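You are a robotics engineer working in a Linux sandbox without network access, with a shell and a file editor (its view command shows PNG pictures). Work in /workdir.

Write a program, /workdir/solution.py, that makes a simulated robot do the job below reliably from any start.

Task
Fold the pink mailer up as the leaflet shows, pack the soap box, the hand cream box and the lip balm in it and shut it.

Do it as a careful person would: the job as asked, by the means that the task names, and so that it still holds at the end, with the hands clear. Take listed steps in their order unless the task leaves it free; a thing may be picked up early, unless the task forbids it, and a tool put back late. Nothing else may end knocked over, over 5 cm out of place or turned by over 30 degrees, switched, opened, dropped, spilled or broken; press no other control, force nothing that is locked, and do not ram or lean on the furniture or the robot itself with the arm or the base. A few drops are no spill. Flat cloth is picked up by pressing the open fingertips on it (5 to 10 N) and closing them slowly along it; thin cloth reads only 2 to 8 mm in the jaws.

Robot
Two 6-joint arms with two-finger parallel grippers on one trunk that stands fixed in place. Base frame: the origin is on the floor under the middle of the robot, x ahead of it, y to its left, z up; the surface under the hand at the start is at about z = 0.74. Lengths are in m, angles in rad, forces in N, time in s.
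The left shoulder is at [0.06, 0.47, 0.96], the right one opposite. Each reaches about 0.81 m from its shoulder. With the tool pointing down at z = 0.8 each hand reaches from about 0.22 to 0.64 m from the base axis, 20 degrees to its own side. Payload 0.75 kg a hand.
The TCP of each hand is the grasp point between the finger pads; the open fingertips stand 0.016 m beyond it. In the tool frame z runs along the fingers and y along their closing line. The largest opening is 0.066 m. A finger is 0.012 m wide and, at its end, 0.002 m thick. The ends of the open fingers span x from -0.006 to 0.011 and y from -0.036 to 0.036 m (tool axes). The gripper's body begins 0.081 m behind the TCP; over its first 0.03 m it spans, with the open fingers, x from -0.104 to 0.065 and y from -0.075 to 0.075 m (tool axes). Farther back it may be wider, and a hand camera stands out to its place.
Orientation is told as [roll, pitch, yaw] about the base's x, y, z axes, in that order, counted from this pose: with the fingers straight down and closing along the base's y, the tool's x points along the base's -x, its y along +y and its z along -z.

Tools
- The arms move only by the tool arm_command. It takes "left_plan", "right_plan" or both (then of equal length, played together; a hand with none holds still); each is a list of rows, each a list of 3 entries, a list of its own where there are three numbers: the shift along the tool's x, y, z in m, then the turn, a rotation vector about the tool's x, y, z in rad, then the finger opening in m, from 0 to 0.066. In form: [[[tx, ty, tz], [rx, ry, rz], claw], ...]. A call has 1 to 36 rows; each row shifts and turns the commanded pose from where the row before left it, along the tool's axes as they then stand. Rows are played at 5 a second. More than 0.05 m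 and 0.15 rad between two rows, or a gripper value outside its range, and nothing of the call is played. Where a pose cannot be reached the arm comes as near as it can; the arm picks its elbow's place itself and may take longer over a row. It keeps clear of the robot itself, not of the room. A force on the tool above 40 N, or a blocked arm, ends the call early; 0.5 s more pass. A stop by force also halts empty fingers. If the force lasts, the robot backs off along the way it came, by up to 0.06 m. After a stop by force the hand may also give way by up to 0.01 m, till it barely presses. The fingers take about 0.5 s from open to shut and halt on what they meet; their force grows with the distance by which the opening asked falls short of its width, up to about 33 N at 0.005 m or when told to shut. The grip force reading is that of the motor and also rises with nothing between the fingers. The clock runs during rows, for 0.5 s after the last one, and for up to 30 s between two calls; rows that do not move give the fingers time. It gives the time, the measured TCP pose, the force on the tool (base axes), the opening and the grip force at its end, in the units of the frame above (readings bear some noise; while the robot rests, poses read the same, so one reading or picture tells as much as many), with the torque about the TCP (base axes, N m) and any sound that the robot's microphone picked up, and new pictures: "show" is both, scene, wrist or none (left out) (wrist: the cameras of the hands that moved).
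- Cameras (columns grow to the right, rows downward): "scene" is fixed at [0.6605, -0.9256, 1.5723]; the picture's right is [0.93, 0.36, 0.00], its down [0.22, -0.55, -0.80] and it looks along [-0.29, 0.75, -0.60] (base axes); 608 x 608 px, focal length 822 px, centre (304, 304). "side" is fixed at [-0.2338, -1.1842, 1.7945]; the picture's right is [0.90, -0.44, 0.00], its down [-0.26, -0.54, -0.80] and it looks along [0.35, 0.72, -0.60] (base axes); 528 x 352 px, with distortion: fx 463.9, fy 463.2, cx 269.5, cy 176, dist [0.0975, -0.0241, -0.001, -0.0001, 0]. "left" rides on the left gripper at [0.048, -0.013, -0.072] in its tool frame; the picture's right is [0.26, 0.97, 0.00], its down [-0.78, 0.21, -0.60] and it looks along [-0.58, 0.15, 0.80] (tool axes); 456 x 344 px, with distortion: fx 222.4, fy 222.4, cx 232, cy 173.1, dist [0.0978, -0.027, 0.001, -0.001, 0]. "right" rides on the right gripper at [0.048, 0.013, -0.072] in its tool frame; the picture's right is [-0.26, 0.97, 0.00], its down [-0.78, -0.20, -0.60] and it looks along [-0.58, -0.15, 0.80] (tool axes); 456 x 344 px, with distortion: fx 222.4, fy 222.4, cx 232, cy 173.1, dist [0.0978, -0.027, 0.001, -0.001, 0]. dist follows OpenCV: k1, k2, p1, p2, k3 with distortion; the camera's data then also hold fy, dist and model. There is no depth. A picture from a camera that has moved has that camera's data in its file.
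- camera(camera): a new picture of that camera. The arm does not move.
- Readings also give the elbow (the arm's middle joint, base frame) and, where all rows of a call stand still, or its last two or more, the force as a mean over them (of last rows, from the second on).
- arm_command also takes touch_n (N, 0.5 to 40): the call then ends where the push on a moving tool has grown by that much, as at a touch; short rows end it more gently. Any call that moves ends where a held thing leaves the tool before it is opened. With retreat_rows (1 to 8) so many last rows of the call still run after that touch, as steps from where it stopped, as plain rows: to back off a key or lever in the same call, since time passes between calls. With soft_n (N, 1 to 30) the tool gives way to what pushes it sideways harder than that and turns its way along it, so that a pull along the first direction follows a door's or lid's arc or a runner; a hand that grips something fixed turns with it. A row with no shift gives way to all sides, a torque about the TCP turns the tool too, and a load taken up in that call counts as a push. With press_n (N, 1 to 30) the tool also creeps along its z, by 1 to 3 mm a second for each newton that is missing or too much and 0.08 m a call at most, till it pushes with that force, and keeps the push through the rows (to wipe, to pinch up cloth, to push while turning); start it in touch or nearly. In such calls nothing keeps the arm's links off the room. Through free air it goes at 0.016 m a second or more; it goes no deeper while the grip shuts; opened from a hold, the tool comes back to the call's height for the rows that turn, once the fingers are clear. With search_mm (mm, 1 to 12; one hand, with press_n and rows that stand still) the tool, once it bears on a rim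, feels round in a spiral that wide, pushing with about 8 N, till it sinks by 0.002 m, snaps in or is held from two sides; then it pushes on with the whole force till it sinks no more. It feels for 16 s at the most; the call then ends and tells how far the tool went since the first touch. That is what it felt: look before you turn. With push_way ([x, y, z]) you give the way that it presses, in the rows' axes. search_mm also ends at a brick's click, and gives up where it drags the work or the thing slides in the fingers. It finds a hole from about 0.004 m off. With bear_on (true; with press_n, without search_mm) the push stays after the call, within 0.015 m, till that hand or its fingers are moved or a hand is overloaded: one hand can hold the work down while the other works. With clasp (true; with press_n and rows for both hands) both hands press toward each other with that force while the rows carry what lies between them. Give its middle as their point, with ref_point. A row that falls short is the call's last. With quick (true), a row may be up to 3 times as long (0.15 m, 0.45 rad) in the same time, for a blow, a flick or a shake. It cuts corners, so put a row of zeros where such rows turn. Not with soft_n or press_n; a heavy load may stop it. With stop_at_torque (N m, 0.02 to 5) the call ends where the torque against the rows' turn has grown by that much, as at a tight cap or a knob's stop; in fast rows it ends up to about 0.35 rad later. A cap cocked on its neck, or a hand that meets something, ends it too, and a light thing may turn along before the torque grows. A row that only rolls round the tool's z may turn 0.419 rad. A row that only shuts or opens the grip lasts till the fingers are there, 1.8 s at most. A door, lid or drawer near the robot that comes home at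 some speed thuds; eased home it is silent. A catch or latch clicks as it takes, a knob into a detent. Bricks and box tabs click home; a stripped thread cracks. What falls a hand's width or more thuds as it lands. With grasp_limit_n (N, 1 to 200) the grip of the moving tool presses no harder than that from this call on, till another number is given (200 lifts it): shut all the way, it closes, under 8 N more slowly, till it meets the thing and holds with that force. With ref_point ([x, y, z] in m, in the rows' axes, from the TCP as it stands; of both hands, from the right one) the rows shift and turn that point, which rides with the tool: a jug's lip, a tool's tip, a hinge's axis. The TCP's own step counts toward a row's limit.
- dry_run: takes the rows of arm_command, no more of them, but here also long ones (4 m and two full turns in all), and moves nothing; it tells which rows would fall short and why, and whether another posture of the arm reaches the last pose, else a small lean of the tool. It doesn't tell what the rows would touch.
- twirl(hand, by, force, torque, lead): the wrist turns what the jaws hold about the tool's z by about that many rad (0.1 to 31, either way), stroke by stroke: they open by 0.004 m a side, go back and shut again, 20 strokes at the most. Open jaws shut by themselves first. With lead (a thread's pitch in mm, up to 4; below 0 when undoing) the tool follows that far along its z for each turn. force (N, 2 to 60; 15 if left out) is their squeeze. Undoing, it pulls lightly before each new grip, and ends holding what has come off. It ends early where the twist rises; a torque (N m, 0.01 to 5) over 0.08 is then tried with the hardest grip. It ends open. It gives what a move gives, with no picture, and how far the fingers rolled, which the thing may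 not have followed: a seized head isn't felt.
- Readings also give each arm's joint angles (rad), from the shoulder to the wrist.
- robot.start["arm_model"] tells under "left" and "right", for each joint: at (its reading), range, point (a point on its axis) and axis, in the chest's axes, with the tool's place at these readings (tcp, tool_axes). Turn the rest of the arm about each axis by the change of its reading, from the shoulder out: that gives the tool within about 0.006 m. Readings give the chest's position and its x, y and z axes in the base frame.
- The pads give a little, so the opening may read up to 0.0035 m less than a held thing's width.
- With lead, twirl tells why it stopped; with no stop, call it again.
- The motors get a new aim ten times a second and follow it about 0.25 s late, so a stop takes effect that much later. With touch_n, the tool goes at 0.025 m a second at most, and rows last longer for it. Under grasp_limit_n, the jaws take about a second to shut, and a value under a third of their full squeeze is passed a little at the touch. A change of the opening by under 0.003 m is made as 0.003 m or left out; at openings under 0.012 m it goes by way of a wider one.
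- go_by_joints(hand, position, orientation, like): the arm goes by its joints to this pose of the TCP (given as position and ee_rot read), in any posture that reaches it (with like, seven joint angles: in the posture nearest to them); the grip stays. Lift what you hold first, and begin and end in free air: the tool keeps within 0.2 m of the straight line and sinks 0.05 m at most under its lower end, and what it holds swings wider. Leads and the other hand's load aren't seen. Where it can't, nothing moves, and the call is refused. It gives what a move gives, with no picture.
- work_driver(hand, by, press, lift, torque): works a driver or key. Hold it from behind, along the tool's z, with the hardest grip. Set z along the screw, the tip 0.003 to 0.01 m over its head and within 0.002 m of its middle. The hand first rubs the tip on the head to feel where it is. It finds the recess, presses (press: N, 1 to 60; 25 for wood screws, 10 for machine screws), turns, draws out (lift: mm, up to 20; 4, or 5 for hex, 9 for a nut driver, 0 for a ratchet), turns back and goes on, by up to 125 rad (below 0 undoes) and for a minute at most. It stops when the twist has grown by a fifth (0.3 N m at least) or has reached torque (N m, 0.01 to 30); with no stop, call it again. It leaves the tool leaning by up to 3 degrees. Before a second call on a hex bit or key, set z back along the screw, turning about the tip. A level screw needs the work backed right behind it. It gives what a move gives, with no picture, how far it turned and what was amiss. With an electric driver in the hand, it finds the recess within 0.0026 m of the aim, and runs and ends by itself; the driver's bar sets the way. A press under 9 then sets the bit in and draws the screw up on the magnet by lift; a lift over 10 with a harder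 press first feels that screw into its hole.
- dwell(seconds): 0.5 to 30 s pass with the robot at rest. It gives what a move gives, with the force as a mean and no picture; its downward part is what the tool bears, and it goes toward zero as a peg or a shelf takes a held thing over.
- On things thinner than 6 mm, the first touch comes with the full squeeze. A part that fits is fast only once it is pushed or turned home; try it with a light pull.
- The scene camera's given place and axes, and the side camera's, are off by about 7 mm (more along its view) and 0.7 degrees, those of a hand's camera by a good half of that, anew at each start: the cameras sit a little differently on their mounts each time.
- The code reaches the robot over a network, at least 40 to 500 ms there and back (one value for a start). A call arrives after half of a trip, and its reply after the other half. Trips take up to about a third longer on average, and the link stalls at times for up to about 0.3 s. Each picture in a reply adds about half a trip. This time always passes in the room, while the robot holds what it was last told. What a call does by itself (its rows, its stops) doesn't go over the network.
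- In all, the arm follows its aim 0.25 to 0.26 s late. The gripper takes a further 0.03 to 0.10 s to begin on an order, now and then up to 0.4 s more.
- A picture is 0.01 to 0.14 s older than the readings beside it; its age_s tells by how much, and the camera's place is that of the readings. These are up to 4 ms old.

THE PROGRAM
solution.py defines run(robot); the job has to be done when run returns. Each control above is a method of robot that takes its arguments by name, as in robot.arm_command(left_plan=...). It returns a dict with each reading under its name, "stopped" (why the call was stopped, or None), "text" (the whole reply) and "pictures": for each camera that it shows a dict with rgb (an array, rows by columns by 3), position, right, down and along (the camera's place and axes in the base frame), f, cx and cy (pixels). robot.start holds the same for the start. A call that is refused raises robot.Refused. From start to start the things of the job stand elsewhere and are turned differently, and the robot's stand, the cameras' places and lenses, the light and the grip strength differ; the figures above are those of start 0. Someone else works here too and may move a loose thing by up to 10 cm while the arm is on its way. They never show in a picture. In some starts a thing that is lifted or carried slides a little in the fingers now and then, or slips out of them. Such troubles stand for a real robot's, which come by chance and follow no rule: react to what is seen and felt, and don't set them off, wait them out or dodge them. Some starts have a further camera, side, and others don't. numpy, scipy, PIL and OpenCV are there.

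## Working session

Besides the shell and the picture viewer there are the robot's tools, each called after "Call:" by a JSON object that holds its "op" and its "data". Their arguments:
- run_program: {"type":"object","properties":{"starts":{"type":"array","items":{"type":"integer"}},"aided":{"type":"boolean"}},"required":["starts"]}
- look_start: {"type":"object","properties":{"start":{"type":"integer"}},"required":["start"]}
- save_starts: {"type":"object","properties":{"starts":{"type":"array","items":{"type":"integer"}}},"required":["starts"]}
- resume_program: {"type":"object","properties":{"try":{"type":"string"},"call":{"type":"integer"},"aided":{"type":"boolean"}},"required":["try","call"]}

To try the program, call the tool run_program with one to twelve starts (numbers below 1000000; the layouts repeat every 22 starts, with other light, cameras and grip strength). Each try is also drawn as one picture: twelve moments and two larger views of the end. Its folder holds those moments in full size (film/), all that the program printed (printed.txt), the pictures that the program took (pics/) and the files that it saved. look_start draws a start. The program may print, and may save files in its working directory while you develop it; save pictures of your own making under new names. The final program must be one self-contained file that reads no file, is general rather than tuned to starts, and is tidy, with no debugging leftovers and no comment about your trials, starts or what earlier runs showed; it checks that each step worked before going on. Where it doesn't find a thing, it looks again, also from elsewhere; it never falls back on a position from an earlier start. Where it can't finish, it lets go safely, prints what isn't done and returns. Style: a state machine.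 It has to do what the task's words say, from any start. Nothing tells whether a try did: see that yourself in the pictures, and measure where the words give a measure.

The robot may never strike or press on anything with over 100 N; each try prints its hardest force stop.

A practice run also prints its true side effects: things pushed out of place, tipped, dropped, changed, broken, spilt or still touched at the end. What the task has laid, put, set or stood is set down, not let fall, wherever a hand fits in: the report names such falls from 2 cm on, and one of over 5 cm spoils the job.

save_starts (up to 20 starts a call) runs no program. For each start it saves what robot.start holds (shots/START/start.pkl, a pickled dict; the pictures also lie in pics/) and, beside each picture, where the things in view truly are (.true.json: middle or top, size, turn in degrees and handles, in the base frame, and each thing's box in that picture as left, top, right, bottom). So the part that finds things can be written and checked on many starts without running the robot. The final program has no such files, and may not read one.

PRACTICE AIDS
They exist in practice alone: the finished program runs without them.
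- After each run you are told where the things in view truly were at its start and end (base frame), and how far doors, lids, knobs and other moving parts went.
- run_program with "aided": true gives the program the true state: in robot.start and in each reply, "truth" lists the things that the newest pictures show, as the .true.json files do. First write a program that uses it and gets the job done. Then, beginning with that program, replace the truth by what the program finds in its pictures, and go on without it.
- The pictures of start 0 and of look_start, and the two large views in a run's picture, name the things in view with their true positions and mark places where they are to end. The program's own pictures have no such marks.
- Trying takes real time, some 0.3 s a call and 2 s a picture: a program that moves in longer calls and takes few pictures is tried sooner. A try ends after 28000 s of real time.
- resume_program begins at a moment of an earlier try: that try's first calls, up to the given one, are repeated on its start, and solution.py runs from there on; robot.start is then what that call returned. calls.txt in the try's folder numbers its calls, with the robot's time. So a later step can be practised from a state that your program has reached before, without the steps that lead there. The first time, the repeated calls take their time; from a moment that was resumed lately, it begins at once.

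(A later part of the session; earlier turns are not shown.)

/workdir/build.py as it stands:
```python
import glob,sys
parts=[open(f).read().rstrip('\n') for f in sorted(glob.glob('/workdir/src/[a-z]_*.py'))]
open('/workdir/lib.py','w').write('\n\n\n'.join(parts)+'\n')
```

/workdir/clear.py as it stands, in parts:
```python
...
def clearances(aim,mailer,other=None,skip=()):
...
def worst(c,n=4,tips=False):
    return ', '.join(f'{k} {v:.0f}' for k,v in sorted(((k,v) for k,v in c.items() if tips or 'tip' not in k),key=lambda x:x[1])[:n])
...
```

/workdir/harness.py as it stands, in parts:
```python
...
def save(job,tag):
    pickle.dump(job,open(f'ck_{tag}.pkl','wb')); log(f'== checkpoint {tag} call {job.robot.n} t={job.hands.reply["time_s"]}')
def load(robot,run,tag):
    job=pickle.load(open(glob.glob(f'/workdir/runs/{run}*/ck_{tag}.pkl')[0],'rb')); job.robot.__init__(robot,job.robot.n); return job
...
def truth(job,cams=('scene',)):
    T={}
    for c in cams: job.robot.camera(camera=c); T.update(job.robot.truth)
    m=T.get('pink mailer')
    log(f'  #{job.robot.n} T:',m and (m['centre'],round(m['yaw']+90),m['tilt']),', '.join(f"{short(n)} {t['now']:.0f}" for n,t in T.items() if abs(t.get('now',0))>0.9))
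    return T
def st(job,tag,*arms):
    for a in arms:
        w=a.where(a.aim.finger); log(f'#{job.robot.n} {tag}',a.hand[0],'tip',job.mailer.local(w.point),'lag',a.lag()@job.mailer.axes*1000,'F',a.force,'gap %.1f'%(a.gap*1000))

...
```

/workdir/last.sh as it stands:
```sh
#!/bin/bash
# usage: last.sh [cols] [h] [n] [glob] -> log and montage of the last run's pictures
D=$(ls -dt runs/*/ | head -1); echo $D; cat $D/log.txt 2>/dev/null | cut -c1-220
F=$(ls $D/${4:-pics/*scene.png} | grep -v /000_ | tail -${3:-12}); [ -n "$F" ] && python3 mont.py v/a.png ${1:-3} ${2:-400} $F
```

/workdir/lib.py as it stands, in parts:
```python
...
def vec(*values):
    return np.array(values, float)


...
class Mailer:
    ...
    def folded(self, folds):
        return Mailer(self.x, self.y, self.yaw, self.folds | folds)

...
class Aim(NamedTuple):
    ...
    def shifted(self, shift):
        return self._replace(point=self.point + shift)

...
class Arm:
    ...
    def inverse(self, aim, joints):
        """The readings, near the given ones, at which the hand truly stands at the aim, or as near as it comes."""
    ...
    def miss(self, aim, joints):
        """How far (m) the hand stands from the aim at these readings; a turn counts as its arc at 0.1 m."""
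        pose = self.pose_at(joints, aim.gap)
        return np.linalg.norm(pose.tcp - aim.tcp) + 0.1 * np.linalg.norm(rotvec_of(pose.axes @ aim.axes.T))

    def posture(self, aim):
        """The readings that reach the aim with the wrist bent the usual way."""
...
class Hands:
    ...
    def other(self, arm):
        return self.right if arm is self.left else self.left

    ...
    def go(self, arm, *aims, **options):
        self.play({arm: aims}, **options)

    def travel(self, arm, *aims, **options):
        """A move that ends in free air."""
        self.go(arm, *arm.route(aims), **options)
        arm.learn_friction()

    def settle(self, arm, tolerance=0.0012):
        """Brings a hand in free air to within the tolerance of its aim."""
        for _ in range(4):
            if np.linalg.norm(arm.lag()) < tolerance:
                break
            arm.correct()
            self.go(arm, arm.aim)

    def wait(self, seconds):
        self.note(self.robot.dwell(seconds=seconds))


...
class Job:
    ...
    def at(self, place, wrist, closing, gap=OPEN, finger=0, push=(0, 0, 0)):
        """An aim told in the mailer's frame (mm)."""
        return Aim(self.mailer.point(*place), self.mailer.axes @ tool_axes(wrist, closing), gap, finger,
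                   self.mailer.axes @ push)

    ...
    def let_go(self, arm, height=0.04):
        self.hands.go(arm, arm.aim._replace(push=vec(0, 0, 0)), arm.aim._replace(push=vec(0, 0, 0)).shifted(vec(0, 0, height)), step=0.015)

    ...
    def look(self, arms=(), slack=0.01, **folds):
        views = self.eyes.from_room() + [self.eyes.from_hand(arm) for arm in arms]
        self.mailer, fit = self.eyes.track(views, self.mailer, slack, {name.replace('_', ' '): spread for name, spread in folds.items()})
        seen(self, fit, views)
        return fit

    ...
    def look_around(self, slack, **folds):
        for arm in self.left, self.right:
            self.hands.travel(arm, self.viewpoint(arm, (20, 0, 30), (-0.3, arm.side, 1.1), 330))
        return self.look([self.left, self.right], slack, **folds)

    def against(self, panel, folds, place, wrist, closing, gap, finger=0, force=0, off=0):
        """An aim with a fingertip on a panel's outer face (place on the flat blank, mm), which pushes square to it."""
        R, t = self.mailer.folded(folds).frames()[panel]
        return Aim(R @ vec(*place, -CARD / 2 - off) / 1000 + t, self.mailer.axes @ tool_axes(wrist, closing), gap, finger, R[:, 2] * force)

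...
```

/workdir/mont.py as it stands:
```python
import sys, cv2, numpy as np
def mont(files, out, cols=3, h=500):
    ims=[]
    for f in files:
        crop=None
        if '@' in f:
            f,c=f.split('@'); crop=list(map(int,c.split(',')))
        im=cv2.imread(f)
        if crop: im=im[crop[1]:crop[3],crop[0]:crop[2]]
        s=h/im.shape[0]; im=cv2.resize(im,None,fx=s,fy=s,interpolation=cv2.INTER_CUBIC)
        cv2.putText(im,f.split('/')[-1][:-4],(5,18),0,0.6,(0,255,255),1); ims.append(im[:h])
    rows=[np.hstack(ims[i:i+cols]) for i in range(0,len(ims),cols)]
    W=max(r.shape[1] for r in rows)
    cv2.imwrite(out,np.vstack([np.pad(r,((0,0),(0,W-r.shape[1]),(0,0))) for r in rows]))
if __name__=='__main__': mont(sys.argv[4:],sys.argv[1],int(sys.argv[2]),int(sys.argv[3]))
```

View /workdir/runs/033_start9/seen_148_scene.jpg

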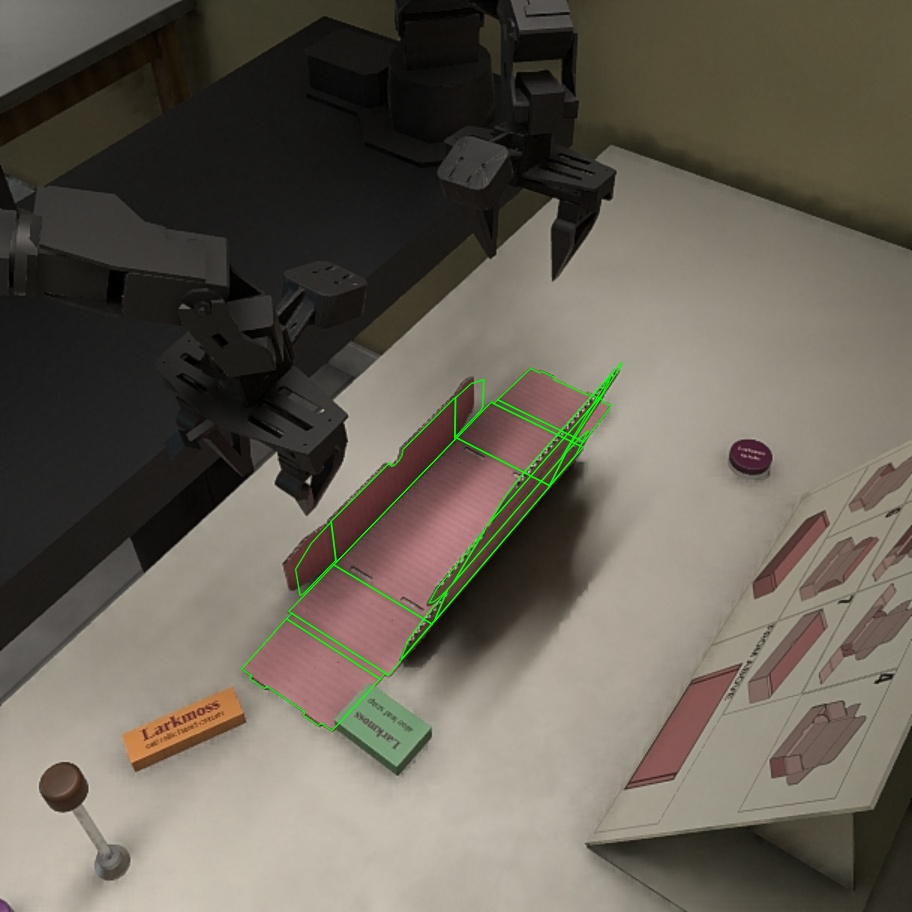

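```bash
cd /workdir && cat runs/033_start9/log.txt | tail -40 | cut -c1-220
```

```text
#55 ready l tip [175.1 100.4   8.2] lag [-2.9 -2.8 -0.8] F [ 1.2  0.1 -1.1] gap 13.8
#56 pinched l tip [172.9  92.7  10.2] lag [-0.8  2.4 -1.1] F [ 2.5 -1.9  0.1] gap 1.9
#57 (88, 8, 0, 0, 5) l tip [ 56.9  98.5 116.3] lag [-1.1 -0.5  0.7] F [-0.8 -0.3  6.6] gap 2.2
  #59 T: ([0.338, 0.007, 0.741], 2, 0) R.back ear 1, lid 15, R.lid wing 1, back 79, R.front ear 1
#61 (45, 0, 10, 0, 0) l tip [137.8  97.8  82.5] lag [0.8 0.4 0.2] F [-3.4  3.2  1.1] gap 2.2
  #63 T: ([0.338, 0.007, 0.745], 2, 2) L.lid wing 7, R.outer 2, R.front ear 2, R.back ear 1, lid 7, back 37
  #66 T: ([0.39, 0.006, 0.745], -1, 1) L.lid wing 10, R.front ear 1, lid 4, back 40, R.back ear 1
  #74 SEEN 0.386 0.005 -1 share 0.85 n 1572 err -4 -2 0| back 39/? L.wing 8/10
== checkpoint raised call 74 t=111.6
#91 ready l tip [125.4  98.8  57.1] lag [-0.6  0.5  0.7] F [ 2.4 -0.4 -0.5] gap 13.8
#92 pinched l tip [122.5  96.1  59.3] lag [0.5 2.  0.3] F [-2.7  0.8  0.5] gap 2.2
#93 (118, -24, 0, 2, 9) l tip [32.2 99.9 83.4] lag [-3.9 -1.9 -0.7] F [ 4.5 -1.9  7.5] gap 3.0
  #95 T: ([0.39, 0.007, 0.741], 0, 0) L.lid wing 3, back 112, lid -12, R.front ear 1
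#97 (145, -24, 0, 1, 9) l tip [-1.5 99.2 62.2] lag [-4.1 -1.2 -1.1] F [-0.6  3.8 11.7] gap 3.0
  #99 T: ([0.389, 0.004, 0.741], -1, 0) L.lid wing 5, L.back ear -2, lid -11, R.lid wing 1, R.front ear 1
#101 (116, -24, 0, 2, 9) l tip [29.2 97.1 82.2] lag [1.7 0.9 1.5] F [-1.2  1.7  8. ] gap 3.0
  #103 T: ([0.387, 0.004, 0.741], -1, 0) L.lid wing 3, L.back ear -1, R.front ear 1, lid -16, back 114, R.lid wing 1
#108 (81, -4, 10, 0, 0) l tip [71.3 95.4 86.7] lag [1.2 2.8 1.7] F [-0.8  0.1 -2.4] gap 1.9
  #110 T: ([0.387, 0.004, 0.741], -1, 0) L.lid wing 10, L.back ear -1, back 79, lid -3, R.front ear 1
== checkpoint back call 111 t=178.6
  #113 T: ([0.391, 0.006, 0.748], -1, 7) L.lid wing 10, L.back ear -1, R.front ear 1, lid -5, back 69
#119 prop r tip [-113.    77.6    1.3] lag [-0.2  0.4 -0.1] F [1.5 5.  6.7] gap 65.3
  #121 T: ([0.392, 0.005, 0.746], -1, 5) L.lid wing 10, L.back ear -1, L.outer 1, lid -3, back 75, R.front ear 1
  #124 T: ([0.392, 0.005, 0.746], -1, 5) L.lid wing 10, L.outer 1, L.back ear -1, back 75, lid -3, R.front ear 1
== checkpoint prop call 124 t=193.6
  #131 T: ([0.392, 0.005, 0.742], -1, 0) L.top 2, front 10, L.back ear -1, L.lid wing 10, back 75, R.front ear 1, lid -3
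#132 front (45, 6) r tip [-108.9   82.6   26.3] lag [11.1 -1.6  5.1] F [-7.6 -2.1 -2.5] gap 51.0
  #133 T: ([0.393, 0.005, 0.742], -1, 1) L.top 1, L.back ear -1, front 28, L.lid wing 10, back 75, R.front ear 1, lid -3
#134 front (108, 8) r tip [-30.3  75.1  47.8] lag [-12.4   4.8   0.9] F [-5.4 -1.9  0.9] gap 32.7
  #135 T: ([0.394, 0.005, 0.741], 0, 0) L.top 1, L.back ear -1, front 118, back 75, L.lid wing 10, lid -3, R.front ear 1
#136 front (142, 10) r tip [-12.4  72.4  33.8] lag [-5.8  7.  -0.7] F [-10.3  -9.8  16.7] gap 31.9
  #137 T: ([0.394, 0.005, 0.741], 0, 0) L.top 1, L.front ear -9, L.back ear -1, front 142, back 75, L.lid wing 10, lid -3, R.front ear -8
#139 front (74, 0) r tip [-70.4  76.   36.6] lag [-1.4  3.6 12.1] F [ 1.7  5.  -1.2] gap 32.1
  #140 T: ([0.394, 0.005, 0.742], 0, 0) L.top 1, L.front ear -13, front 89, L.back ear -1, L.lid wing 10, back 75, lid -3, R.front ear -13
  #148 SEEN 0.390 0.002 -1 share 0.75 n 1276 err -4 -2 -1| front 92/? back 76/? lid -4/? L.front ear 0/-13 L.wing 10/10 R.front ear 0/-13
== checkpoint front call 148 t=240.8
```

```bash
cd /workdir && cat >> clear.py <<'EOF'

def best_path(arm,make,x0,scale,skip=(),n=200,cap=15,seed=0,soft=()):
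    """make(x) -> [(aim, mailer, other aim)]; random search for the largest clearance"""
    rng=np.random.default_rng(seed); q0=arm.posture(make(np.array(x0,float))[0][0])
    def score(x):
        C={}; q=q0; pen=0; Q=[]
        for aim,m,o in make(x):
            q=arm.inverse(aim,q); Q.append(np.degrees(q))
            pen=max(pen,3000*max(0,arm.miss(aim,q)-.0003)+max(0,22-abs(Q[-1][4]))+max(0,45-Q[-1][2])*.3+max(0,abs(Q[-1][5])-160)+max(0,abs(Q[-1][3])-160))
            for k,v in clearances(aim,m,o,skip).items():
                if 'tip' not in k or 'hand' in k: C[k]=min(v-(10 if k.endswith(('hand','platform','table','caddy')) else 0)+(cap-2 if k.startswith('f') and k.split('|')[1] in soft else 0),C.get(k,999))
        v=np.array(list(C.values()))
        return min(v.min(),cap)-0.05*np.clip(cap-v,0,None).sum()-pen-.3*np.sum(((x-x0)/scale)**2),C,Q
    x=np.array(x0,float); x0=x.copy(); b=score(x)
    for i in range(n):
        y=x+rng.normal(size=len(x))*scale*(1-i/n)**1.5*(rng.random(len(x))<.6); s=score(y)
        if s[0]>b[0]: x,b=y,s
    print(np.round(x,2).tolist(),'score %.0f'%b[0],harness_short(worst(b[1],4,True)),b[2][0],b[2][-1],flush=True); return x
def harness_short(s): return s.replace('left ','L.').replace('right ','R.')
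def cl(a): return (np.cos(np.radians(a)),np.sin(np.radians(a)),0)
EOF
cat > t11.py <<'EOF'
import sys,dry,clear,lib; from lib import *
j=dry.make(folds={'back':77,'lid':-3,'left wing':10,'front':86})
arm=j.left if sys.argv[1]=='l' else j.right; s=arm.side
hold=j.at((0,-s*40,3),(-.1,-s*.15,1),(0,-1,0),0)
for wall,k in(('front',-1),('back',1)):
  P=f'{arm.hand} {wall} ear'
  for c in (0,90,180,-90):
    def make(x): return [(j.against(P,{P:a},(k*78,s*133),(x[0],s*x[1],1),clear.cl(x[2]),0,0,0,3),j.mailer.folded({P:a}),hold) for a in(-15,60,140)]
    print(P,end=' '); clear.best_path(arm,make,[-.1,.9,c],np.array([.25,.25,25]),n=70,soft=(P,))
EOF
(python3 t11.py l > /tmp/l.txt &  python3 t11.py r > /tmp/r.txt; wait); cat /tmp/l.txt /tmp/r.txt
```

```text
left front ear [0.05, 1.07, 10.12] score 11 f+|L.front ear 12, f-|L.front ear 12, f-|front 12, rail|L.wing 20 [  35.   31.  126.   97.   39. -138.] [  39.   37.  109.   88.   36. -122.]
left front ear [0.3, 0.91, 100.75] score 11 f-|L.front ear 12, f+|L.front ear 12, brk|L.wing 14, rail|table 15 [ 33.  34. 116.  72.  45.  -9.] [36. 41. 99. 65. 46.  6.]
left front ear [0.06, 0.9, 191.43] score 12 f+|L.front ear 12, f-|L.front ear 12, f+|front 12, brk|table 18 [ 36.  30. 125.  90.  35.  51.] [ 39.  36. 108.  78.  34.  69.]
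left front ear [0.12, 0.91, -91.82] score 7 f+|front 9, f-|front 9, f+|L.front ear 12, f-|L.front ear 13 [ 35.  30. 123.  86.  37. 139.] [ 39.  37. 107.  75.  37. 156.]
left back ear [-0.07, 0.91, 0.0] score -1 rail|L.wing 0, brk|L.wing 11, rail|lid 12, wrist|L.wing 12 [  27.   41.   97.   68.   38. -117.] [  36.   40.   98.   72.   33. -113.]
left back ear [-0.29, 1.11, 104.4] score 4 rail|table 6, rail|L.wing 6, brk|L.wing 9, f-|L.back ear 12 [ 26.  41. 105.  94.  35. -42.] [ 37.  39. 106. 102.  29. -42.]
left back ear [-0.15, 0.99, 176.84] score -1 rail|L.wing 0, brk|table 8, cam|L.wing 8, f-|L.back ear 12 [ 26.  41. 101.  79.  36.  49.] [ 36.  39. 102.  85.  30.  52.]
left back ear [-0.35, 0.94, -129.85] score 6 cam|L.wing 9, brk|table 9, f+|L.back ear 12, f-|L.back ear 12 [ 29.  38. 108.  97.  28.  73.] [ 40.  37. 108. 105.  21.  74.]
right front ear [0.2, 0.79, -21.71] score 11 f-|R.front ear 12, f+|R.front ear 12, rail|R.wing 13, f-|front 15 [ 35.  31. 119.  72.  39.  78.] [ 39.  38. 102.  62.  41.  94.]
right front ear [-0.07, 0.85, 87.17] score 11 f+|front 11, f-|front 11, brk|R.wing 12, f+|R.front ear 12 [ 39.  28. 127.  99.  29. -51.] [ 42.  34. 110.  82.  27. -30.]
right front ear [0.18, 0.9, 168.25] score 11 f+|R.front ear 12, f-|R.front ear 12, rail|R.back ear 17, f+|front 17 [  35.   31.  120.   79.   39. -118.] [  38.   38.  103.   70.   40. -102.]
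right front ear [0.24, 0.89, -83.36] score 11 f+|R.front ear 12, f-|R.front ear 12, f-|front 12, f+|front 13 [ 34.  32. 120.  76.  41. 144.] [ 38.  39. 102.  68.  42. 160.]
right back ear [-0.07, 0.9, -6.49] score -2 rail|R.wing -0, cam|R.wing 6, wrist|caddy 11, f+|R.back ear 12 [26. 42. 98. 69. 38. 66.] [36. 40. 99. 73. 32. 71.]
right back ear [-0.1, 0.91, 72.7] score -2 rail|R.wing 2, rail|lid 2, brk|R.wing 3, f+|R.wing 6 [ 26.  41.  98.  70.  37. -10.] [36. 40. 99. 74. 31. -6.]
right back ear [-0.18, 0.9, 175.58] score -1 rail|R.wing 0, f-|R.back ear 12, f+|R.back ear 12, rail|R.front ear 13 [  28.   39.  101.   76.   32. -120.] [  38.   38.  102.   79.   26. -115.]
right back ear [-0.26, 0.84, -46.58] score 5 cam|R.wing 8, wrist|caddy 8, f+|R.back ear 12, f-|R.back ear 12 [ 29.  38. 105.  81.  27.  87.] [ 39.  37. 105.  85.  21.  92.]
```

```bash
cd /workdir && cat > t11.py <<'EOF'
import sys,dry,clear,lib; from lib import *
j=dry.make(folds={'back':78,'lid':-3,'left wing':14,'right wing':2,'front':86,'left front ear':85,'right front ear':85})
arm=j.left if sys.argv[1]=='l' else j.right; s=arm.side
hold=j.at((0,-s*40,3),(-.1,-s*.15,1),(0,-1,0),0)
P=f'{arm.hand} back ear'
for c in ((-130,-130),(180,180),(100,100),(0,0)) if s>0 else ((-45,-45),(180,180),(80,80),(0,0)):
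    def make(x):
        out=[]
        for a in(-10,40,90,140):
            t=max(0,a)/140; y=x[:3]*(1-t)+x[3:]*t
            out.append((j.against(P,{P:a},(78,s*133),(y[0],s*y[1],1),clear.cl(y[2]),0,0,0,3),j.mailer.folded({P:a}),hold))
        return out
    print(P,end=' '); clear.best_path(arm,make,[-.2,1,c[0],-.8,.9,c[1]],np.array([.25,.25,25]*2),n=130,soft=(P,))
EOF
(python3 t11.py l > /tmp/l.txt &  python3 t11.py r > /tmp/r.txt; wait); cat /tmp/l.txt /tmp/r.txt
```

```text
left back ear [-0.39, 0.92, -138.45, -0.34, 1.06, -148.9] score 6 brk|table 9, rail|L.wing 9, f+|L.front ear 9, cam|L.wing 11 [ 30.  37. 110. 102.  26.  62.] [ 38.  38. 108. 109.  26.  54.]
left back ear [-0.16, 0.98, 174.74, -0.64, 1.05, 160.26] score 0 f+|L.front ear 4, rail|L.wing 4, rail|L.front ear 6, rail|front 8 [ 26.  40. 103.  80.  36.  46.] [ 42.  37. 113. 147.  24. -17.]
left back ear [-0.11, 1.17, 68.49, -0.64, 1.27, 89.81] score 5 f-|L.front ear 8, brk|L.wing 8, rail|table 8, f-|L.back ear 12 [ 24.  43. 100.  82.  42. -76.] [  40.   38.  113.  140.   30. -109.]
left back ear [-0.15, 1.04, -11.42, -0.49, 1.05, 64.11] score 4 f-|L.front ear 8, brk|L.wing 8, f+|L.back ear 12, f-|L.back ear 12 [  26.   40.  102.   81.   37. -138.] [  41.   37.  110.  125.   22. -116.]
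right back ear [-0.29, 0.78, -88.81, -0.39, 1.05, -26.64] score 5 brk|table 8, f-|R.front ear 8, rail|R.wing 8, f-|R.back ear 12 [ 31.  37. 106.  80.  24. 132.] [ 39.  38. 109. 115.  25.  45.]
right back ear [-0.34, 0.79, 175.46, -0.37, 1.4, 135.52] score 6 f+|R.front ear 10, rail|R.wing 10, wrist|caddy 11, cam|table 12 [  31.   36.  107.   85.   22. -128.] [  36.   40.  108.  115.   35. -127.]
right back ear [-0.12, 0.74, 38.22, -0.61, 1.14, 83.4] score 6 rail|table 10, brk|R.wing 10, f+|R.front ear 10, f-|R.front ear 10 [28. 39. 99. 61. 33. 36.] [ 41.  38. 112. 139.  26. -98.]
right back ear [-0.27, 0.83, -28.04, -0.58, 1.06, 13.47] score 2 rail|R.wing 6, f-|R.front ear 6, cam|R.wing 7, brk|table 7 [ 29.  38. 106.  83.  26.  71.] [ 42.  37. 112. 140.  24.  -5.]
```

```bash
cd /workdir && cat >> src/f_job.py <<'EOF'

    def hold_base(self, arm, force=20):
        self.hold(arm, 0, 35 * arm.side, (-0.1, 0.12 * arm.side, 1), (0, -1, 0), force)

    def fold_ear(self, arm, wall):
        s, k, name = arm.side, 1 if wall == 'back' else -1, f'{arm.hand} {wall} ear'
        wrist = (-0.38, 0.98 * s, 1) if wall == 'back' else (0.02, 0.95 * s, 1)

        def aim(angle, force=0, off=3):
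            return self.against(name, {name: angle}, (78 * k, 133 * s), wrist, (-0.77 * s, -0.64, 0), 0, 0, force, off)

        start = self.mailer.folds[name]
        behind = aim(start, off=14)
        outside = behind.shifted(self.mailer.axes @ vec(0, 0.035 * s, 0.015))
        self.hands.travel(arm, outside.shifted(self.mailer.axes @ vec(0, 0.02 * s, 0.06)), outside, behind)
        self.hands.settle(arm, 0.002)
        st(self, 'behind', arm)
        self.hands.go(arm, *[aim(angle, np.interp(angle, (start, start + 20, 138), (0, 2.5, 4))) for angle in np.linspace(start, 138, 12)], step=0.007)
        st(self, 'folded', arm)
        truth(self, ('scene', arm.hand))
        self.hands.wait(12)
        self.hands.go(arm, *[aim(angle, force) for angle, force in ((120, 2), (100, 1), (80, 0), (62, 0))], step=0.007)
        self.mailer = self.mailer.folded({name: 82})
        self.hands.go(arm, arm.aim.shifted(self.mailer.axes @ vec(0, 0.05 * s, 0.04)))
        truth(self, ('scene', arm.hand))

    def fold_ears(self, arm):
        holder = self.hands.other(arm)
        self.hold_base(holder)
        self.fold_ear(arm, 'back')
        self.fold_ear(arm, 'front')
        self.hands.travel(arm, arm.aim.shifted(vec(0, 0, 0.08)))
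        self.let_go(holder, 0.1)
        s = arm.hand
        self.look_around(0.01, front=(65, 95), back=(65, 90), **{f'{s}_front_ear': (0, 110), f'{s}_back_ear': (0, 110)})
EOF
python3 build.py; cat > t9.py <<'EOF'
import dry,clear,lib; from lib import *
j=dry.make(folds={'back':76,'lid':-3,'left wing':10,'front':88,'left front ear':-13,'right front ear':-13})
j.look_around(0); j.fold_ears(j.left); j.fold_ears(j.right)
EOF
python3 t9.py
cat > solution.py <<'EOF'
import sys; sys.path.insert(0,'/workdir')
from lib import *
from harness import *
def run(robot):
    j=load(robot,'033','front'); j.look([j.left,j.right],.005,front=(80,95),left_front_ear=(-20,10),right_front_ear=(-20,10))
    j.fold_ears(j.left); save(j,'ears1'); j.fold_ears(j.right); save(j,'ears2')
EOF
```

```text
fold_ear:964 l  [ 28.  39. 109. 101.  29.  60.]  f+|L.back ear -1, f-|L.back ear 5, brk|table 13
fold_ear:967 l  [ 40.  37. 109. 111.  22.  59.]  f+tip|L.back ear -1, f-tip|L.back ear -1, f+|L.back ear -1, f-|L.back ear -1
fold_ear:971 l  [ 34.  34. 116. 113.  27.  52.]  f+|L.back ear -0, f-|L.back ear 6
fold_ear:964 l  [ 37.  29. 128. 100.  34.  66.]  f-|L.front ear -1, f+|L.front ear 4
fold_ear:967 l  [ 39.  36. 110.  85.  33.  86.]  f-tip|L.front ear -1, f+tip|L.front ear -1, f-|L.front ear -1, f+|L.front ear -1
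fold_ear:971 l  [ 34.  33. 116.  86.  36.  79.]  f-tip|L.front ear -1, f+tip|L.front ear -1, f+|L.front ear 4, f-|L.front ear 5
fold_ear:964 r  [ 29.  39. 109. 101.  29.  60.]  brk|caddy -21, wrist|caddy -3, f-|R.back ear -1, f+|R.back ear 5, brk|table 13
fold_ear:967 r  [ 40.  37. 109. 111.  22.  59.]  f-tip|R.back ear -1, f+tip|R.back ear -1, f-|R.back ear -1, f+|R.back ear -1, wrist|caddy 7
fold_ear:971 r  [ 34.  34. 116. 113.  27.  52.]  f-|R.back ear -0, f+|R.back ear 6
fold_ear:973 r  [ 27.  24. 123. 100.  29.  60.]  brk|caddy -0
fold_ear:964 r  [ 37.  29. 128. 100.  34.  66.]  brk|caddy -8, f+|R.front ear -1, wrist|caddy 0, f-|R.front ear 4
fold_ear:967 r  [ 39.  36. 110.  85.  33.  86.]  f+tip|R.front ear -1, f-tip|R.front ear -1, f+|R.front ear -1, f-|R.front ear -1, wrist|caddy 8
fold_ear:971 r  [ 34.  33. 116.  86.  36.  79.]  f+tip|R.front ear -1, f-tip|R.front ear -1, f-|R.front ear 4, f+|R.front ear 5
fold_ear:973 r  [ 27.  24. 123.  77.  40.  82.]  brk|caddy -8, wrist|caddy 14
fold_ears:981 r  [ 27.  12. 121.  62.  45. 102.]  brk|caddy -8
look_around:894 r  [ 44.  13.  96.   4.  65. -45.]  brk|caddy 11
```

```bash
cd /workdir && python3 - <<'EOF'
p='src/f_job.py'; s=open(p).read()
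s=s.replace("""        outside = behind.shifted(self.mailer.axes @ vec(0, 0.035 * s, 0.015))
        self.hands.travel(arm, outside.shifted(self.mailer.axes @ vec(0, 0.02 * s, 0.06)), outside, behind)
""","""        way_in = [(-60, 15, 80), (-40, 28, 15), (0, 28, 10)] if wall == 'back' else [(30, 0, 80), (0, 0, 60)]
        self.hands.travel(arm, *[behind.shifted(self.mailer.axes @ vec(u, v * s, w) / 1000) for u, v, w in way_in], behind)
""").replace("vec(0, 0.05 * s, 0.04)))","vec(-0.01, 0.02 * s, 0.05)))").replace("(78 * k, 133 * s), wrist, (-0.77 * s, -0.64, 0), 0, 0, force, off)","(78 * k, 133 * s), wrist, (-0.77 * s, -0.64, 0), 0, 0, force, off)").replace("off=3):\n            return self.against(name","off=4):\n            return self.against(name").replace("aim(start, off=14)","aim(start, off=18)")
open(p,'w').write(s)
EOF
python3 build.py; python3 t9.py | grep -v 'fold_ear:967'
```

```text
fold_ear:964 l  [ 28.  39. 108. 100.  29.  61.]  f+|L.back ear -1, brk|table 12
fold_ear:971 l  [ 34.  34. 116. 113.  27.  52.]  f+|L.back ear 1
fold_ear:964 l  [ 38.  29. 129. 101.  34.  65.]  f-|L.front ear -1
fold_ear:971 l  [ 33.  33. 117.  86.  36.  79.]  f+|L.front ear 5, f-|L.front ear 6
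fold_ear:964 r  [ 28.  39. 108. 100.  29.  61.]  wrist|caddy -4, f-|R.back ear -1, brk|caddy 3, brk|table 12
fold_ear:971 r  [ 34.  34. 116. 113.  27.  52.]  f-|R.back ear 1
fold_ear:964 r  [ 38.  29. 129. 101.  34.  65.]  f+|R.front ear -1, wrist|caddy 11
fold_ear:971 r  [ 33.  33. 117.  86.  36.  79.]  f-|R.front ear 5, f+|R.front ear 6
```

Call:
{"op": "resume_program", "data": {"try": "033_start9", "call": 148, "aided": true}}

```text
start 9: the program crashed; ended at 314 s after 31 calls; force stops 1, the hardest at 40 N; side effects: giveaway left front ear is still touched; picture: runs/034_start9/film.png
truly, at the start (base frame, m): pink mailer middle [0.342, 0.004, 0.741], turned -90.0 degrees; soap box middle [0.456, -0.199, 0.748], turned -177.0 degrees; pink mailer inside top [0.346, 0.005, 0.743], turned -90.0 degrees; hand cream box middle [0.344, -0.295, 0.748], turned 63.0 degrees; lip balm middle [0.6, 0.242, 0.748], turned 17.0 degrees; caddy handle middle [0.375, -0.405, 0.812], turned -180.0 degrees; pink mailer left outer wall middle [0.342, 0.134, 0.741], turned to -0.0 degrees (shut 90.0, open 0.0); pink mailer left wall top middle [0.341, 0.169, 0.741], turned to 0.0 degrees (shut 90.0, open 0.0); pink mailer left front ear middle [0.255, 0.124, 0.741], turned to -0.0 degrees (shut 90.0, open 0.0); pink mailer left inner wall middle [0.341, 0.204, 0.741], turned to 0.0 degrees (shut 90.0, open 0.0); pink mailer left back ear middle [0.428, 0.125, 0.741], turned to 0.0 degrees (shut 90.0, open 0.0); pink mailer right inner wall middle [0.344, -0.195, 0.741], turned to 0.0 degrees (shut 90.0, open 0.0); pink mailer right wall top middle [0.343, -0.16, 0.741], turned to 0.0 degrees (shut 90.0, open 0.0); pink mailer front wall middle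 [0.255, 0.004, 0.741], turned to 0.0 degrees (shut 90.0, open 0.0); pink mailer right back ear middle [0.43, -0.115, 0.741], turned to 0.0 degrees (shut 90.0, open 0.0); pink mailer back wall middle [0.431, 0.005, 0.741], turned to -0.0 degrees (shut 90.0, open 0.0)
truly, at the end (base frame, m): pink mailer middle [0.392, 0.01, 0.741], turned -100.0 degrees; soap box middle [0.479, -0.202, 0.748], turned 177.0 degrees; pink mailer inside top [0.396, 0.01, 0.743], turned -100.0 degrees; hand cream box middle [0.344, -0.295, 0.748], turned 63.0 degrees; lip balm middle [0.6, 0.242, 0.748], turned 17.0 degrees; pink mailer left front ear middle [0.362, 0.136, 0.772], turned to 15.2 degrees (shut 90.0, open 0.0); pink mailer front wall middle [0.336, 0.02, 0.773], turned to 89.2 degrees (shut 90.0, open 0.0); pink mailer back wall middle [0.458, -0.001, 0.771], turned to 69.5 degrees (shut 90.0, open 0.0); pink mailer left outer wall middle [0.414, 0.138, 0.742], turned to 0.1 degrees (shut 90.0, open 0.0); pink mailer right outer wall middle [0.37, -0.118, 0.742], turned to 0.4 degrees (shut 90.0, open 0.0); pink mailer left wall top middle [0.42, 0.173, 0.742], turned to 0.3 degrees (shut 90.0, open 0.0); pink mailer right front ear middle [0.31, -0.097, 0.772], turned to -13.2 degrees (shut 90.0, open 0.0); pink mailer right back ear middle [0.438, -0.119, 0.77], turned to -1.0 degrees (shut 90.0, open 0.0); pink mailer left back ear middle [0.452, 0.1, 0.778], turned to 81.1 degrees (shut 90.0, open 0.0); pink mailer left inner wall middle [0.425, 0.207, 0.742], turned to 0.2 degrees (shut 90.0, open 0.0); pink mailer right wall top middle [0.364, -0.152, 0.742], turned to 1.1 degrees (shut 90.0, open 0.0)
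truly, parts that move: pink mailer left outer wall turns from 90 (shut) to 0 (open) degrees: -0 at the start, -3.7 to 1.3 on the way, 0.1 at the end; pink mailer left wall top turns from 90 (shut) to 0 (open) degrees: 0 at the start, 0 to 3.2 on the way, 0.3 at the end; pink mailer left front ear turns from 90 (shut) to 0 (open) degrees: -0 at the start, -27.8 to 27.3 on the way, 15.2 at the end; pink mailer left inner wall turns from 90 (shut) to 0 (open) degrees: 0 at the start, 0 to 0.8 on the way, 0.2 at the end; pink mailer left back ear turns from 90 (shut) to 0 (open) degrees: 0 at the start, -6.2 to 136.7 on the way, 81.1 at the end; pink mailer right inner wall turns from 90 (shut) to 0 (open) degrees: 0 at the start, 0 to 0 on the way, -0 at the end; pink mailer right wall top turns from 90 (shut) to 0 (open) degrees: 0 at the start, 0 to 1.1 on the way, 1.1 at the end; pink mailer front wall turns from 90 (shut) to 0 (open) degrees: 0 at the start, 0 to 148.3 on the way, 89.2 at the end
Traceback (most recent call last):
  File "solution.py", line 6, in run
    j.fold_ears(j.left); save(j,'ears1'); j.fold_ears(j.right); save(j,'ears2')
    ~~~~~~~~~~~^^^^^^^^
  File "/workdir/lib.py", line 980, in fold_ears
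    self.fold_ear(arm, 'front')
    ~~~~~~~~~~~~~^^^^^^^^^^^^^^
  File "/workdir/lib.py", line 973, in fold_ear
    self.hands.go(arm, arm.aim.shifted(self.mailer.axes @ vec(-0.01, 0.02 * s, 0.05)))
    ~~~~~~~~~~~~~^^^^^^^^^^^^^^^^^^^^^^^^^^^^^^^^^^^^^^^^^^^^^^^^^^^^^^^^^^^^^^^^^^^^^
  File "/workdir/lib.py", line 581, in go
    self.play({arm: aims}, **options)
    ~~~~~~~~~^^^^^^^^^^^^^^^^^^^^^^^^
  File "/workdir/lib.py", line 578, in play
    raise Blocked(trouble)
lib.Blocked: stopped in row 2 (right hand): the force on the tool passed its limit at 40 N (the readings are from after the stop); the commanded pose is now the measured one
```

```bash
cd /workdir && ./last.sh 4 380 12
```

```text
runs/034_start9/
  #152 SEEN 0.390 0.003 -0 share 0.82 n 1437 err -4 -2 -0| front 92/? back 76/? lid -4/? L.front ear -13/-13 L.wing 10/10 R.front ear -12/-13
#160 behind l tip [ 79.8 131.2  17.6] lag [ 0.8  1.7 -0. ] F [2.9 0.3 0.2] gap 0.0
#161 folded l tip [36.3 68.6 32.6] lag [-3.1  1.9 -3. ] F [-2.1  2.2  1. ] gap 0.0
  #163 T: ([0.394, 0.005, 0.741], 0, 0) L.back ear 137, front 88, back 69, R.front ear -13, L.top 1, L.front ear -13, L.lid wing 10, R.back ear -1
  #168 T: ([0.394, 0.005, 0.741], 0, 0) front 88, L.back ear 81, back 69, L.top 1, R.front ear -13, L.front ear -13, L.lid wing 10, R.back ear -1
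#173 behind l tip [-84.1 127.5  24.6] lag [ 0.7  0.2 -0.8] F [ 0.8 -1.  -2.1] gap 0.0
#174 folded l tip [-16.9  91.8  14.7] lag [ -9.1 -21.1   7.2] F [-8.1 23.8  8.8] gap 0.0
  #176 T: ([0.414, -0.008, 0.741], -12, 0) L.front ear 20, front 97, back 70, L.top 1, R.front ear -13, R.back ear -1, L.back ear 81
  #179 STOP stopped in row 2 (right hand): the force on the tool passed its limit at 40 N (the readings are from after the stop); the commanded pose is now the measured one
```

View /workdir/v/a.png

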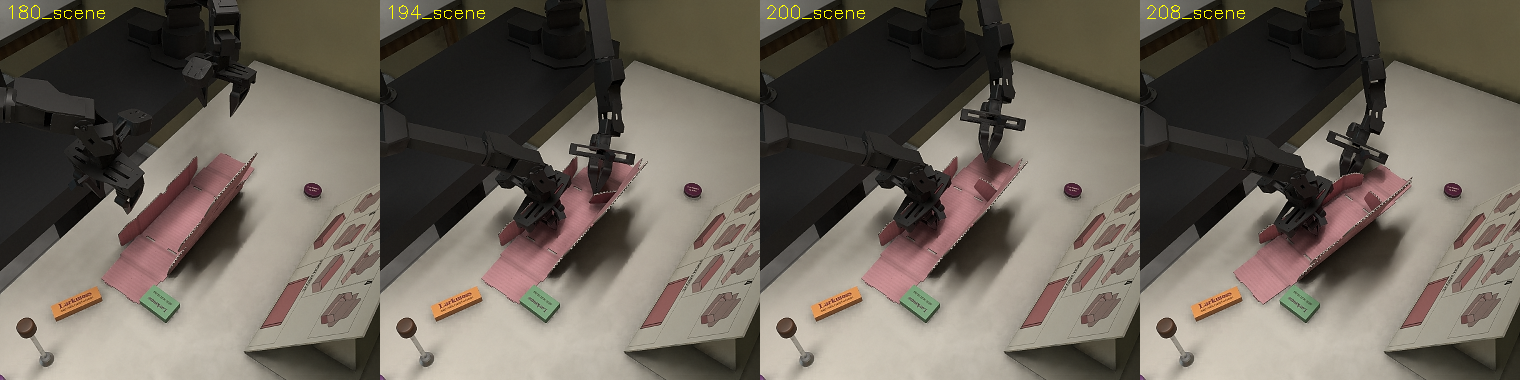

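```bash
cd /workdir && python3 - <<'EOF'
p='src/f_job.py'; s=open(p).read()
a=s.index("    def fold_ear(self"); b=s.index("    def fold_ears(")
s=s[:a]+'''    def fold_ear(self, arm, wall):
        s, name, back = arm.side, f'{arm.hand} {wall} ear', wall == 'back'
        start, standing = self.mailer.folds[name], self.mailer.folds[wall]

        def aim(angle, force=0, off=4):
            guide = np.interp(angle, (start, 100 if back else 50), (standing, 88 if back else 76))
            wrist = (-0.38 if back else np.interp(angle, (20, 110), (-0.35, 0.05)), 0.95 * s, 1)
            return self.against(name, {name: angle, wall: guide}, (76 if back else -72, 133 * s), wrist,
                                (-0.77 * s, -0.64, 0), 0, 0, force, off)

        behind = aim(start, off=18 if back else 12)
        way_in = [(-60, 15, 80), (-40, 28, 15), (0, 28, 10)] if back else [(20, 0, 80), (-10, 0, 60)]
        self.hands.travel(arm, *[behind.shifted(self.mailer.axes @ vec(u, v * s, w) / 1000) for u, v, w in way_in], behind)
        self.hands.settle(arm, 0.002)
        st(self, 'behind', arm)
        for angles in np.linspace(start, 70, 7), np.linspace(82, 140, 6):
            self.hands.go(arm, *[aim(angle, np.interp(angle, (start, start + 20, 140), (0, 2.5, 4))) for angle in angles], step=0.007)
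            st(self, 'folded', arm)
            truth(self, ('scene', arm.hand))
        self.hands.wait(12)
        self.hands.go(arm, *[aim(angle, force) for angle, force in ((120, 2), (100, 1), (80, 0), (62, 0))], step=0.007)
        self.mailer = self.mailer.folded({name: 82})
        self.hands.go(arm, arm.aim.shifted(self.mailer.axes @ vec(-0.01, 0.02 * s, 0.05)))
        truth(self, ('scene', arm.hand))

'''+s[b:]
open(p,'w').write(s)
EOF
python3 build.py; python3 t9.py | grep -v 'tip|'
```

```text
fold_ear:966 l  [ 29.  39. 108. 100.  28.  61.]  f+|L.back ear -1, brk|table 12
fold_ear:970 l  [ 40.  38. 109. 114.  21.  56.]  cam|L.wing -1, rail|L.front ear 3, f+|L.back ear 4, f-|L.back ear 5
fold_ear:974 l  [ 35.  34. 117. 115.  26.  51.]  f+|L.back ear 1, cam|L.wing 4
fold_ear:966 l  [ 45.  29. 136. 145.  32.  26.]  f-|L.front ear 1, brk|table 14
fold_ear:970 l  [ 39.  36. 110.  84.  34.  87.]  f+|L.front ear 6
fold_ear:974 l  [ 37.  31. 122. 105.  30.  60.]  f+|L.front ear 5, f-|L.front ear 6
fold_ear:966 r  [ 29.  39. 108. 100.  28.  61.]  wrist|caddy -2, f-|R.back ear -1, brk|caddy 3, brk|table 12
fold_ear:970 r  [ 40.  38. 109. 115.  21.  56.]  rail|R.front ear 3, cam|R.wing 3, f-|R.back ear 4, f+|R.back ear 5
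fold_ear:974 r  [ 35.  34. 117. 115.  26.  51.]  f-|R.back ear 1
fold_ear:966 r  [ 45.  29. 136. 145.  32.  26.]  f+|R.front ear 1, brk|table 14
fold_ear:970 r  [ 39.  36. 110.  84.  34.  87.]  f-|R.front ear 6
fold_ear:974 r  [ 37.  31. 122. 105.  30.  60.]  f-|R.front ear 5, f+|R.front ear 6
```

```bash
cd /workdir && sed -i 's/(standing, 88 if back else 76)/(standing, 82 if back else 76)/' src/f_job.py && python3 build.py
```

```text
(no output)
```

Call:
{"op": "resume_program", "data": {"try": "033_start9", "call": 148, "aided": true}}

```text
start 9: the program ran to its end; ended at 431 s after 91 calls; force stops 0; side effects: none; picture: runs/035_start9/film.png
truly, at the start (base frame, m): pink mailer middle [0.342, 0.004, 0.741], turned -90.0 degrees; soap box middle [0.456, -0.199, 0.748], turned -177.0 degrees; pink mailer inside top [0.346, 0.005, 0.743], turned -90.0 degrees; hand cream box middle [0.344, -0.295, 0.748], turned 63.0 degrees; lip balm middle [0.6, 0.242, 0.748], turned 17.0 degrees; caddy handle middle [0.375, -0.405, 0.812], turned -180.0 degrees; pink mailer left outer wall middle [0.342, 0.134, 0.741], turned to -0.0 degrees (shut 90.0, open 0.0); pink mailer left wall top middle [0.341, 0.169, 0.741], turned to 0.0 degrees (shut 90.0, open 0.0); pink mailer left front ear middle [0.255, 0.124, 0.741], turned to -0.0 degrees (shut 90.0, open 0.0); pink mailer left inner wall middle [0.341, 0.204, 0.741], turned to 0.0 degrees (shut 90.0, open 0.0); pink mailer left back ear middle [0.428, 0.125, 0.741], turned to 0.0 degrees (shut 90.0, open 0.0); pink mailer right inner wall middle [0.344, -0.195, 0.741], turned to 0.0 degrees (shut 90.0, open 0.0); pink mailer right wall top middle [0.343, -0.16, 0.741], turned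 to 0.0 degrees (shut 90.0, open 0.0); pink mailer front wall middle [0.255, 0.004, 0.741], turned to 0.0 degrees (shut 90.0, open 0.0); pink mailer right back ear middle [0.43, -0.115, 0.741], turned to 0.0 degrees (shut 90.0, open 0.0); pink mailer back wall middle [0.431, 0.005, 0.741], turned to -0.0 degrees (shut 90.0, open 0.0)
truly, at the end (base frame, m): pink mailer middle [0.394, 0.005, 0.741], turned -90.0 degrees; soap box middle [0.479, -0.202, 0.748], turned 177.0 degrees; pink mailer inside top [0.398, 0.005, 0.743], turned -90.0 degrees; hand cream box middle [0.344, -0.295, 0.748], turned 63.0 degrees; lip balm middle [0.6, 0.242, 0.748], turned 17.0 degrees; pink mailer left lid wing middle [0.493, 0.114, 0.852], turned to 10.0 degrees (shut 90.0, open 0.0); pink mailer right lid wing middle [0.495, -0.106, 0.851], turned to 1.1 degrees (shut 90.0, open 0.0); pink mailer left front ear middle [0.359, 0.099, 0.775], turned to 93.2 degrees (shut 90.0, open 0.0); pink mailer right front ear middle [0.357, -0.091, 0.775], turned to 88.3 degrees (shut 90.0, open 0.0); pink mailer left back ear middle [0.439, 0.103, 0.779], turned to 82.8 degrees (shut 90.0, open 0.0); pink mailer right back ear middle [0.438, -0.094, 0.778], turned to 81.1 degrees (shut 90.0, open 0.0); pink mailer left wall top middle [0.396, 0.17, 0.742], turned to 1.2 degrees (shut 90.0, open 0.0); pink mailer left inner wall middle [0.396, 0.204, 0.743], turned to 0.7 degrees (shut 90.0, open 0.0); pink mailer left outer wall middle [0.395, 0.135, 0.742], turned to 0.0 degrees (shut 90.0, open 0.0); pink mailer right wall top middle [0.393, -0.16, 0.742], turned to 0.3 degrees (shut 90.0, open 0.0); pink mailer right inner wall middle [0.393, -0.194, 0.742], turned to -0.0 degrees (shut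 90.0, open 0.0)
truly, parts that move: pink mailer left outer wall turns from 90 (shut) to 0 (open) degrees: -0 at the start, -0 to -0 on the way, 0 at the end; pink mailer left wall top turns from 90 (shut) to 0 (open) degrees: 0 at the start, 0 to 1.3 on the way, 1.2 at the end; pink mailer left front ear turns from 90 (shut) to 0 (open) degrees: -0 at the start, -13.3 to 155.7 on the way, 93.2 at the end; pink mailer left inner wall turns from 90 (shut) to 0 (open) degrees: 0 at the start, 0 to 0.8 on the way, 0.7 at the end; pink mailer left back ear turns from 90 (shut) to 0 (open) degrees: 0 at the start, -1 to 139.2 on the way, 82.8 at the end; pink mailer right inner wall turns from 90 (shut) to 0 (open) degrees: 0 at the start, 0 to 0 on the way, -0 at the end; pink mailer right wall top turns from 90 (shut) to 0 (open) degrees: 0 at the start, 0 to 0.3 on the way, 0.3 at the end; pink mailer front wall turns from 90 (shut) to 0 (open) degrees: 0 at the start, 0 to 91.2 on the way, 81 at the end
```

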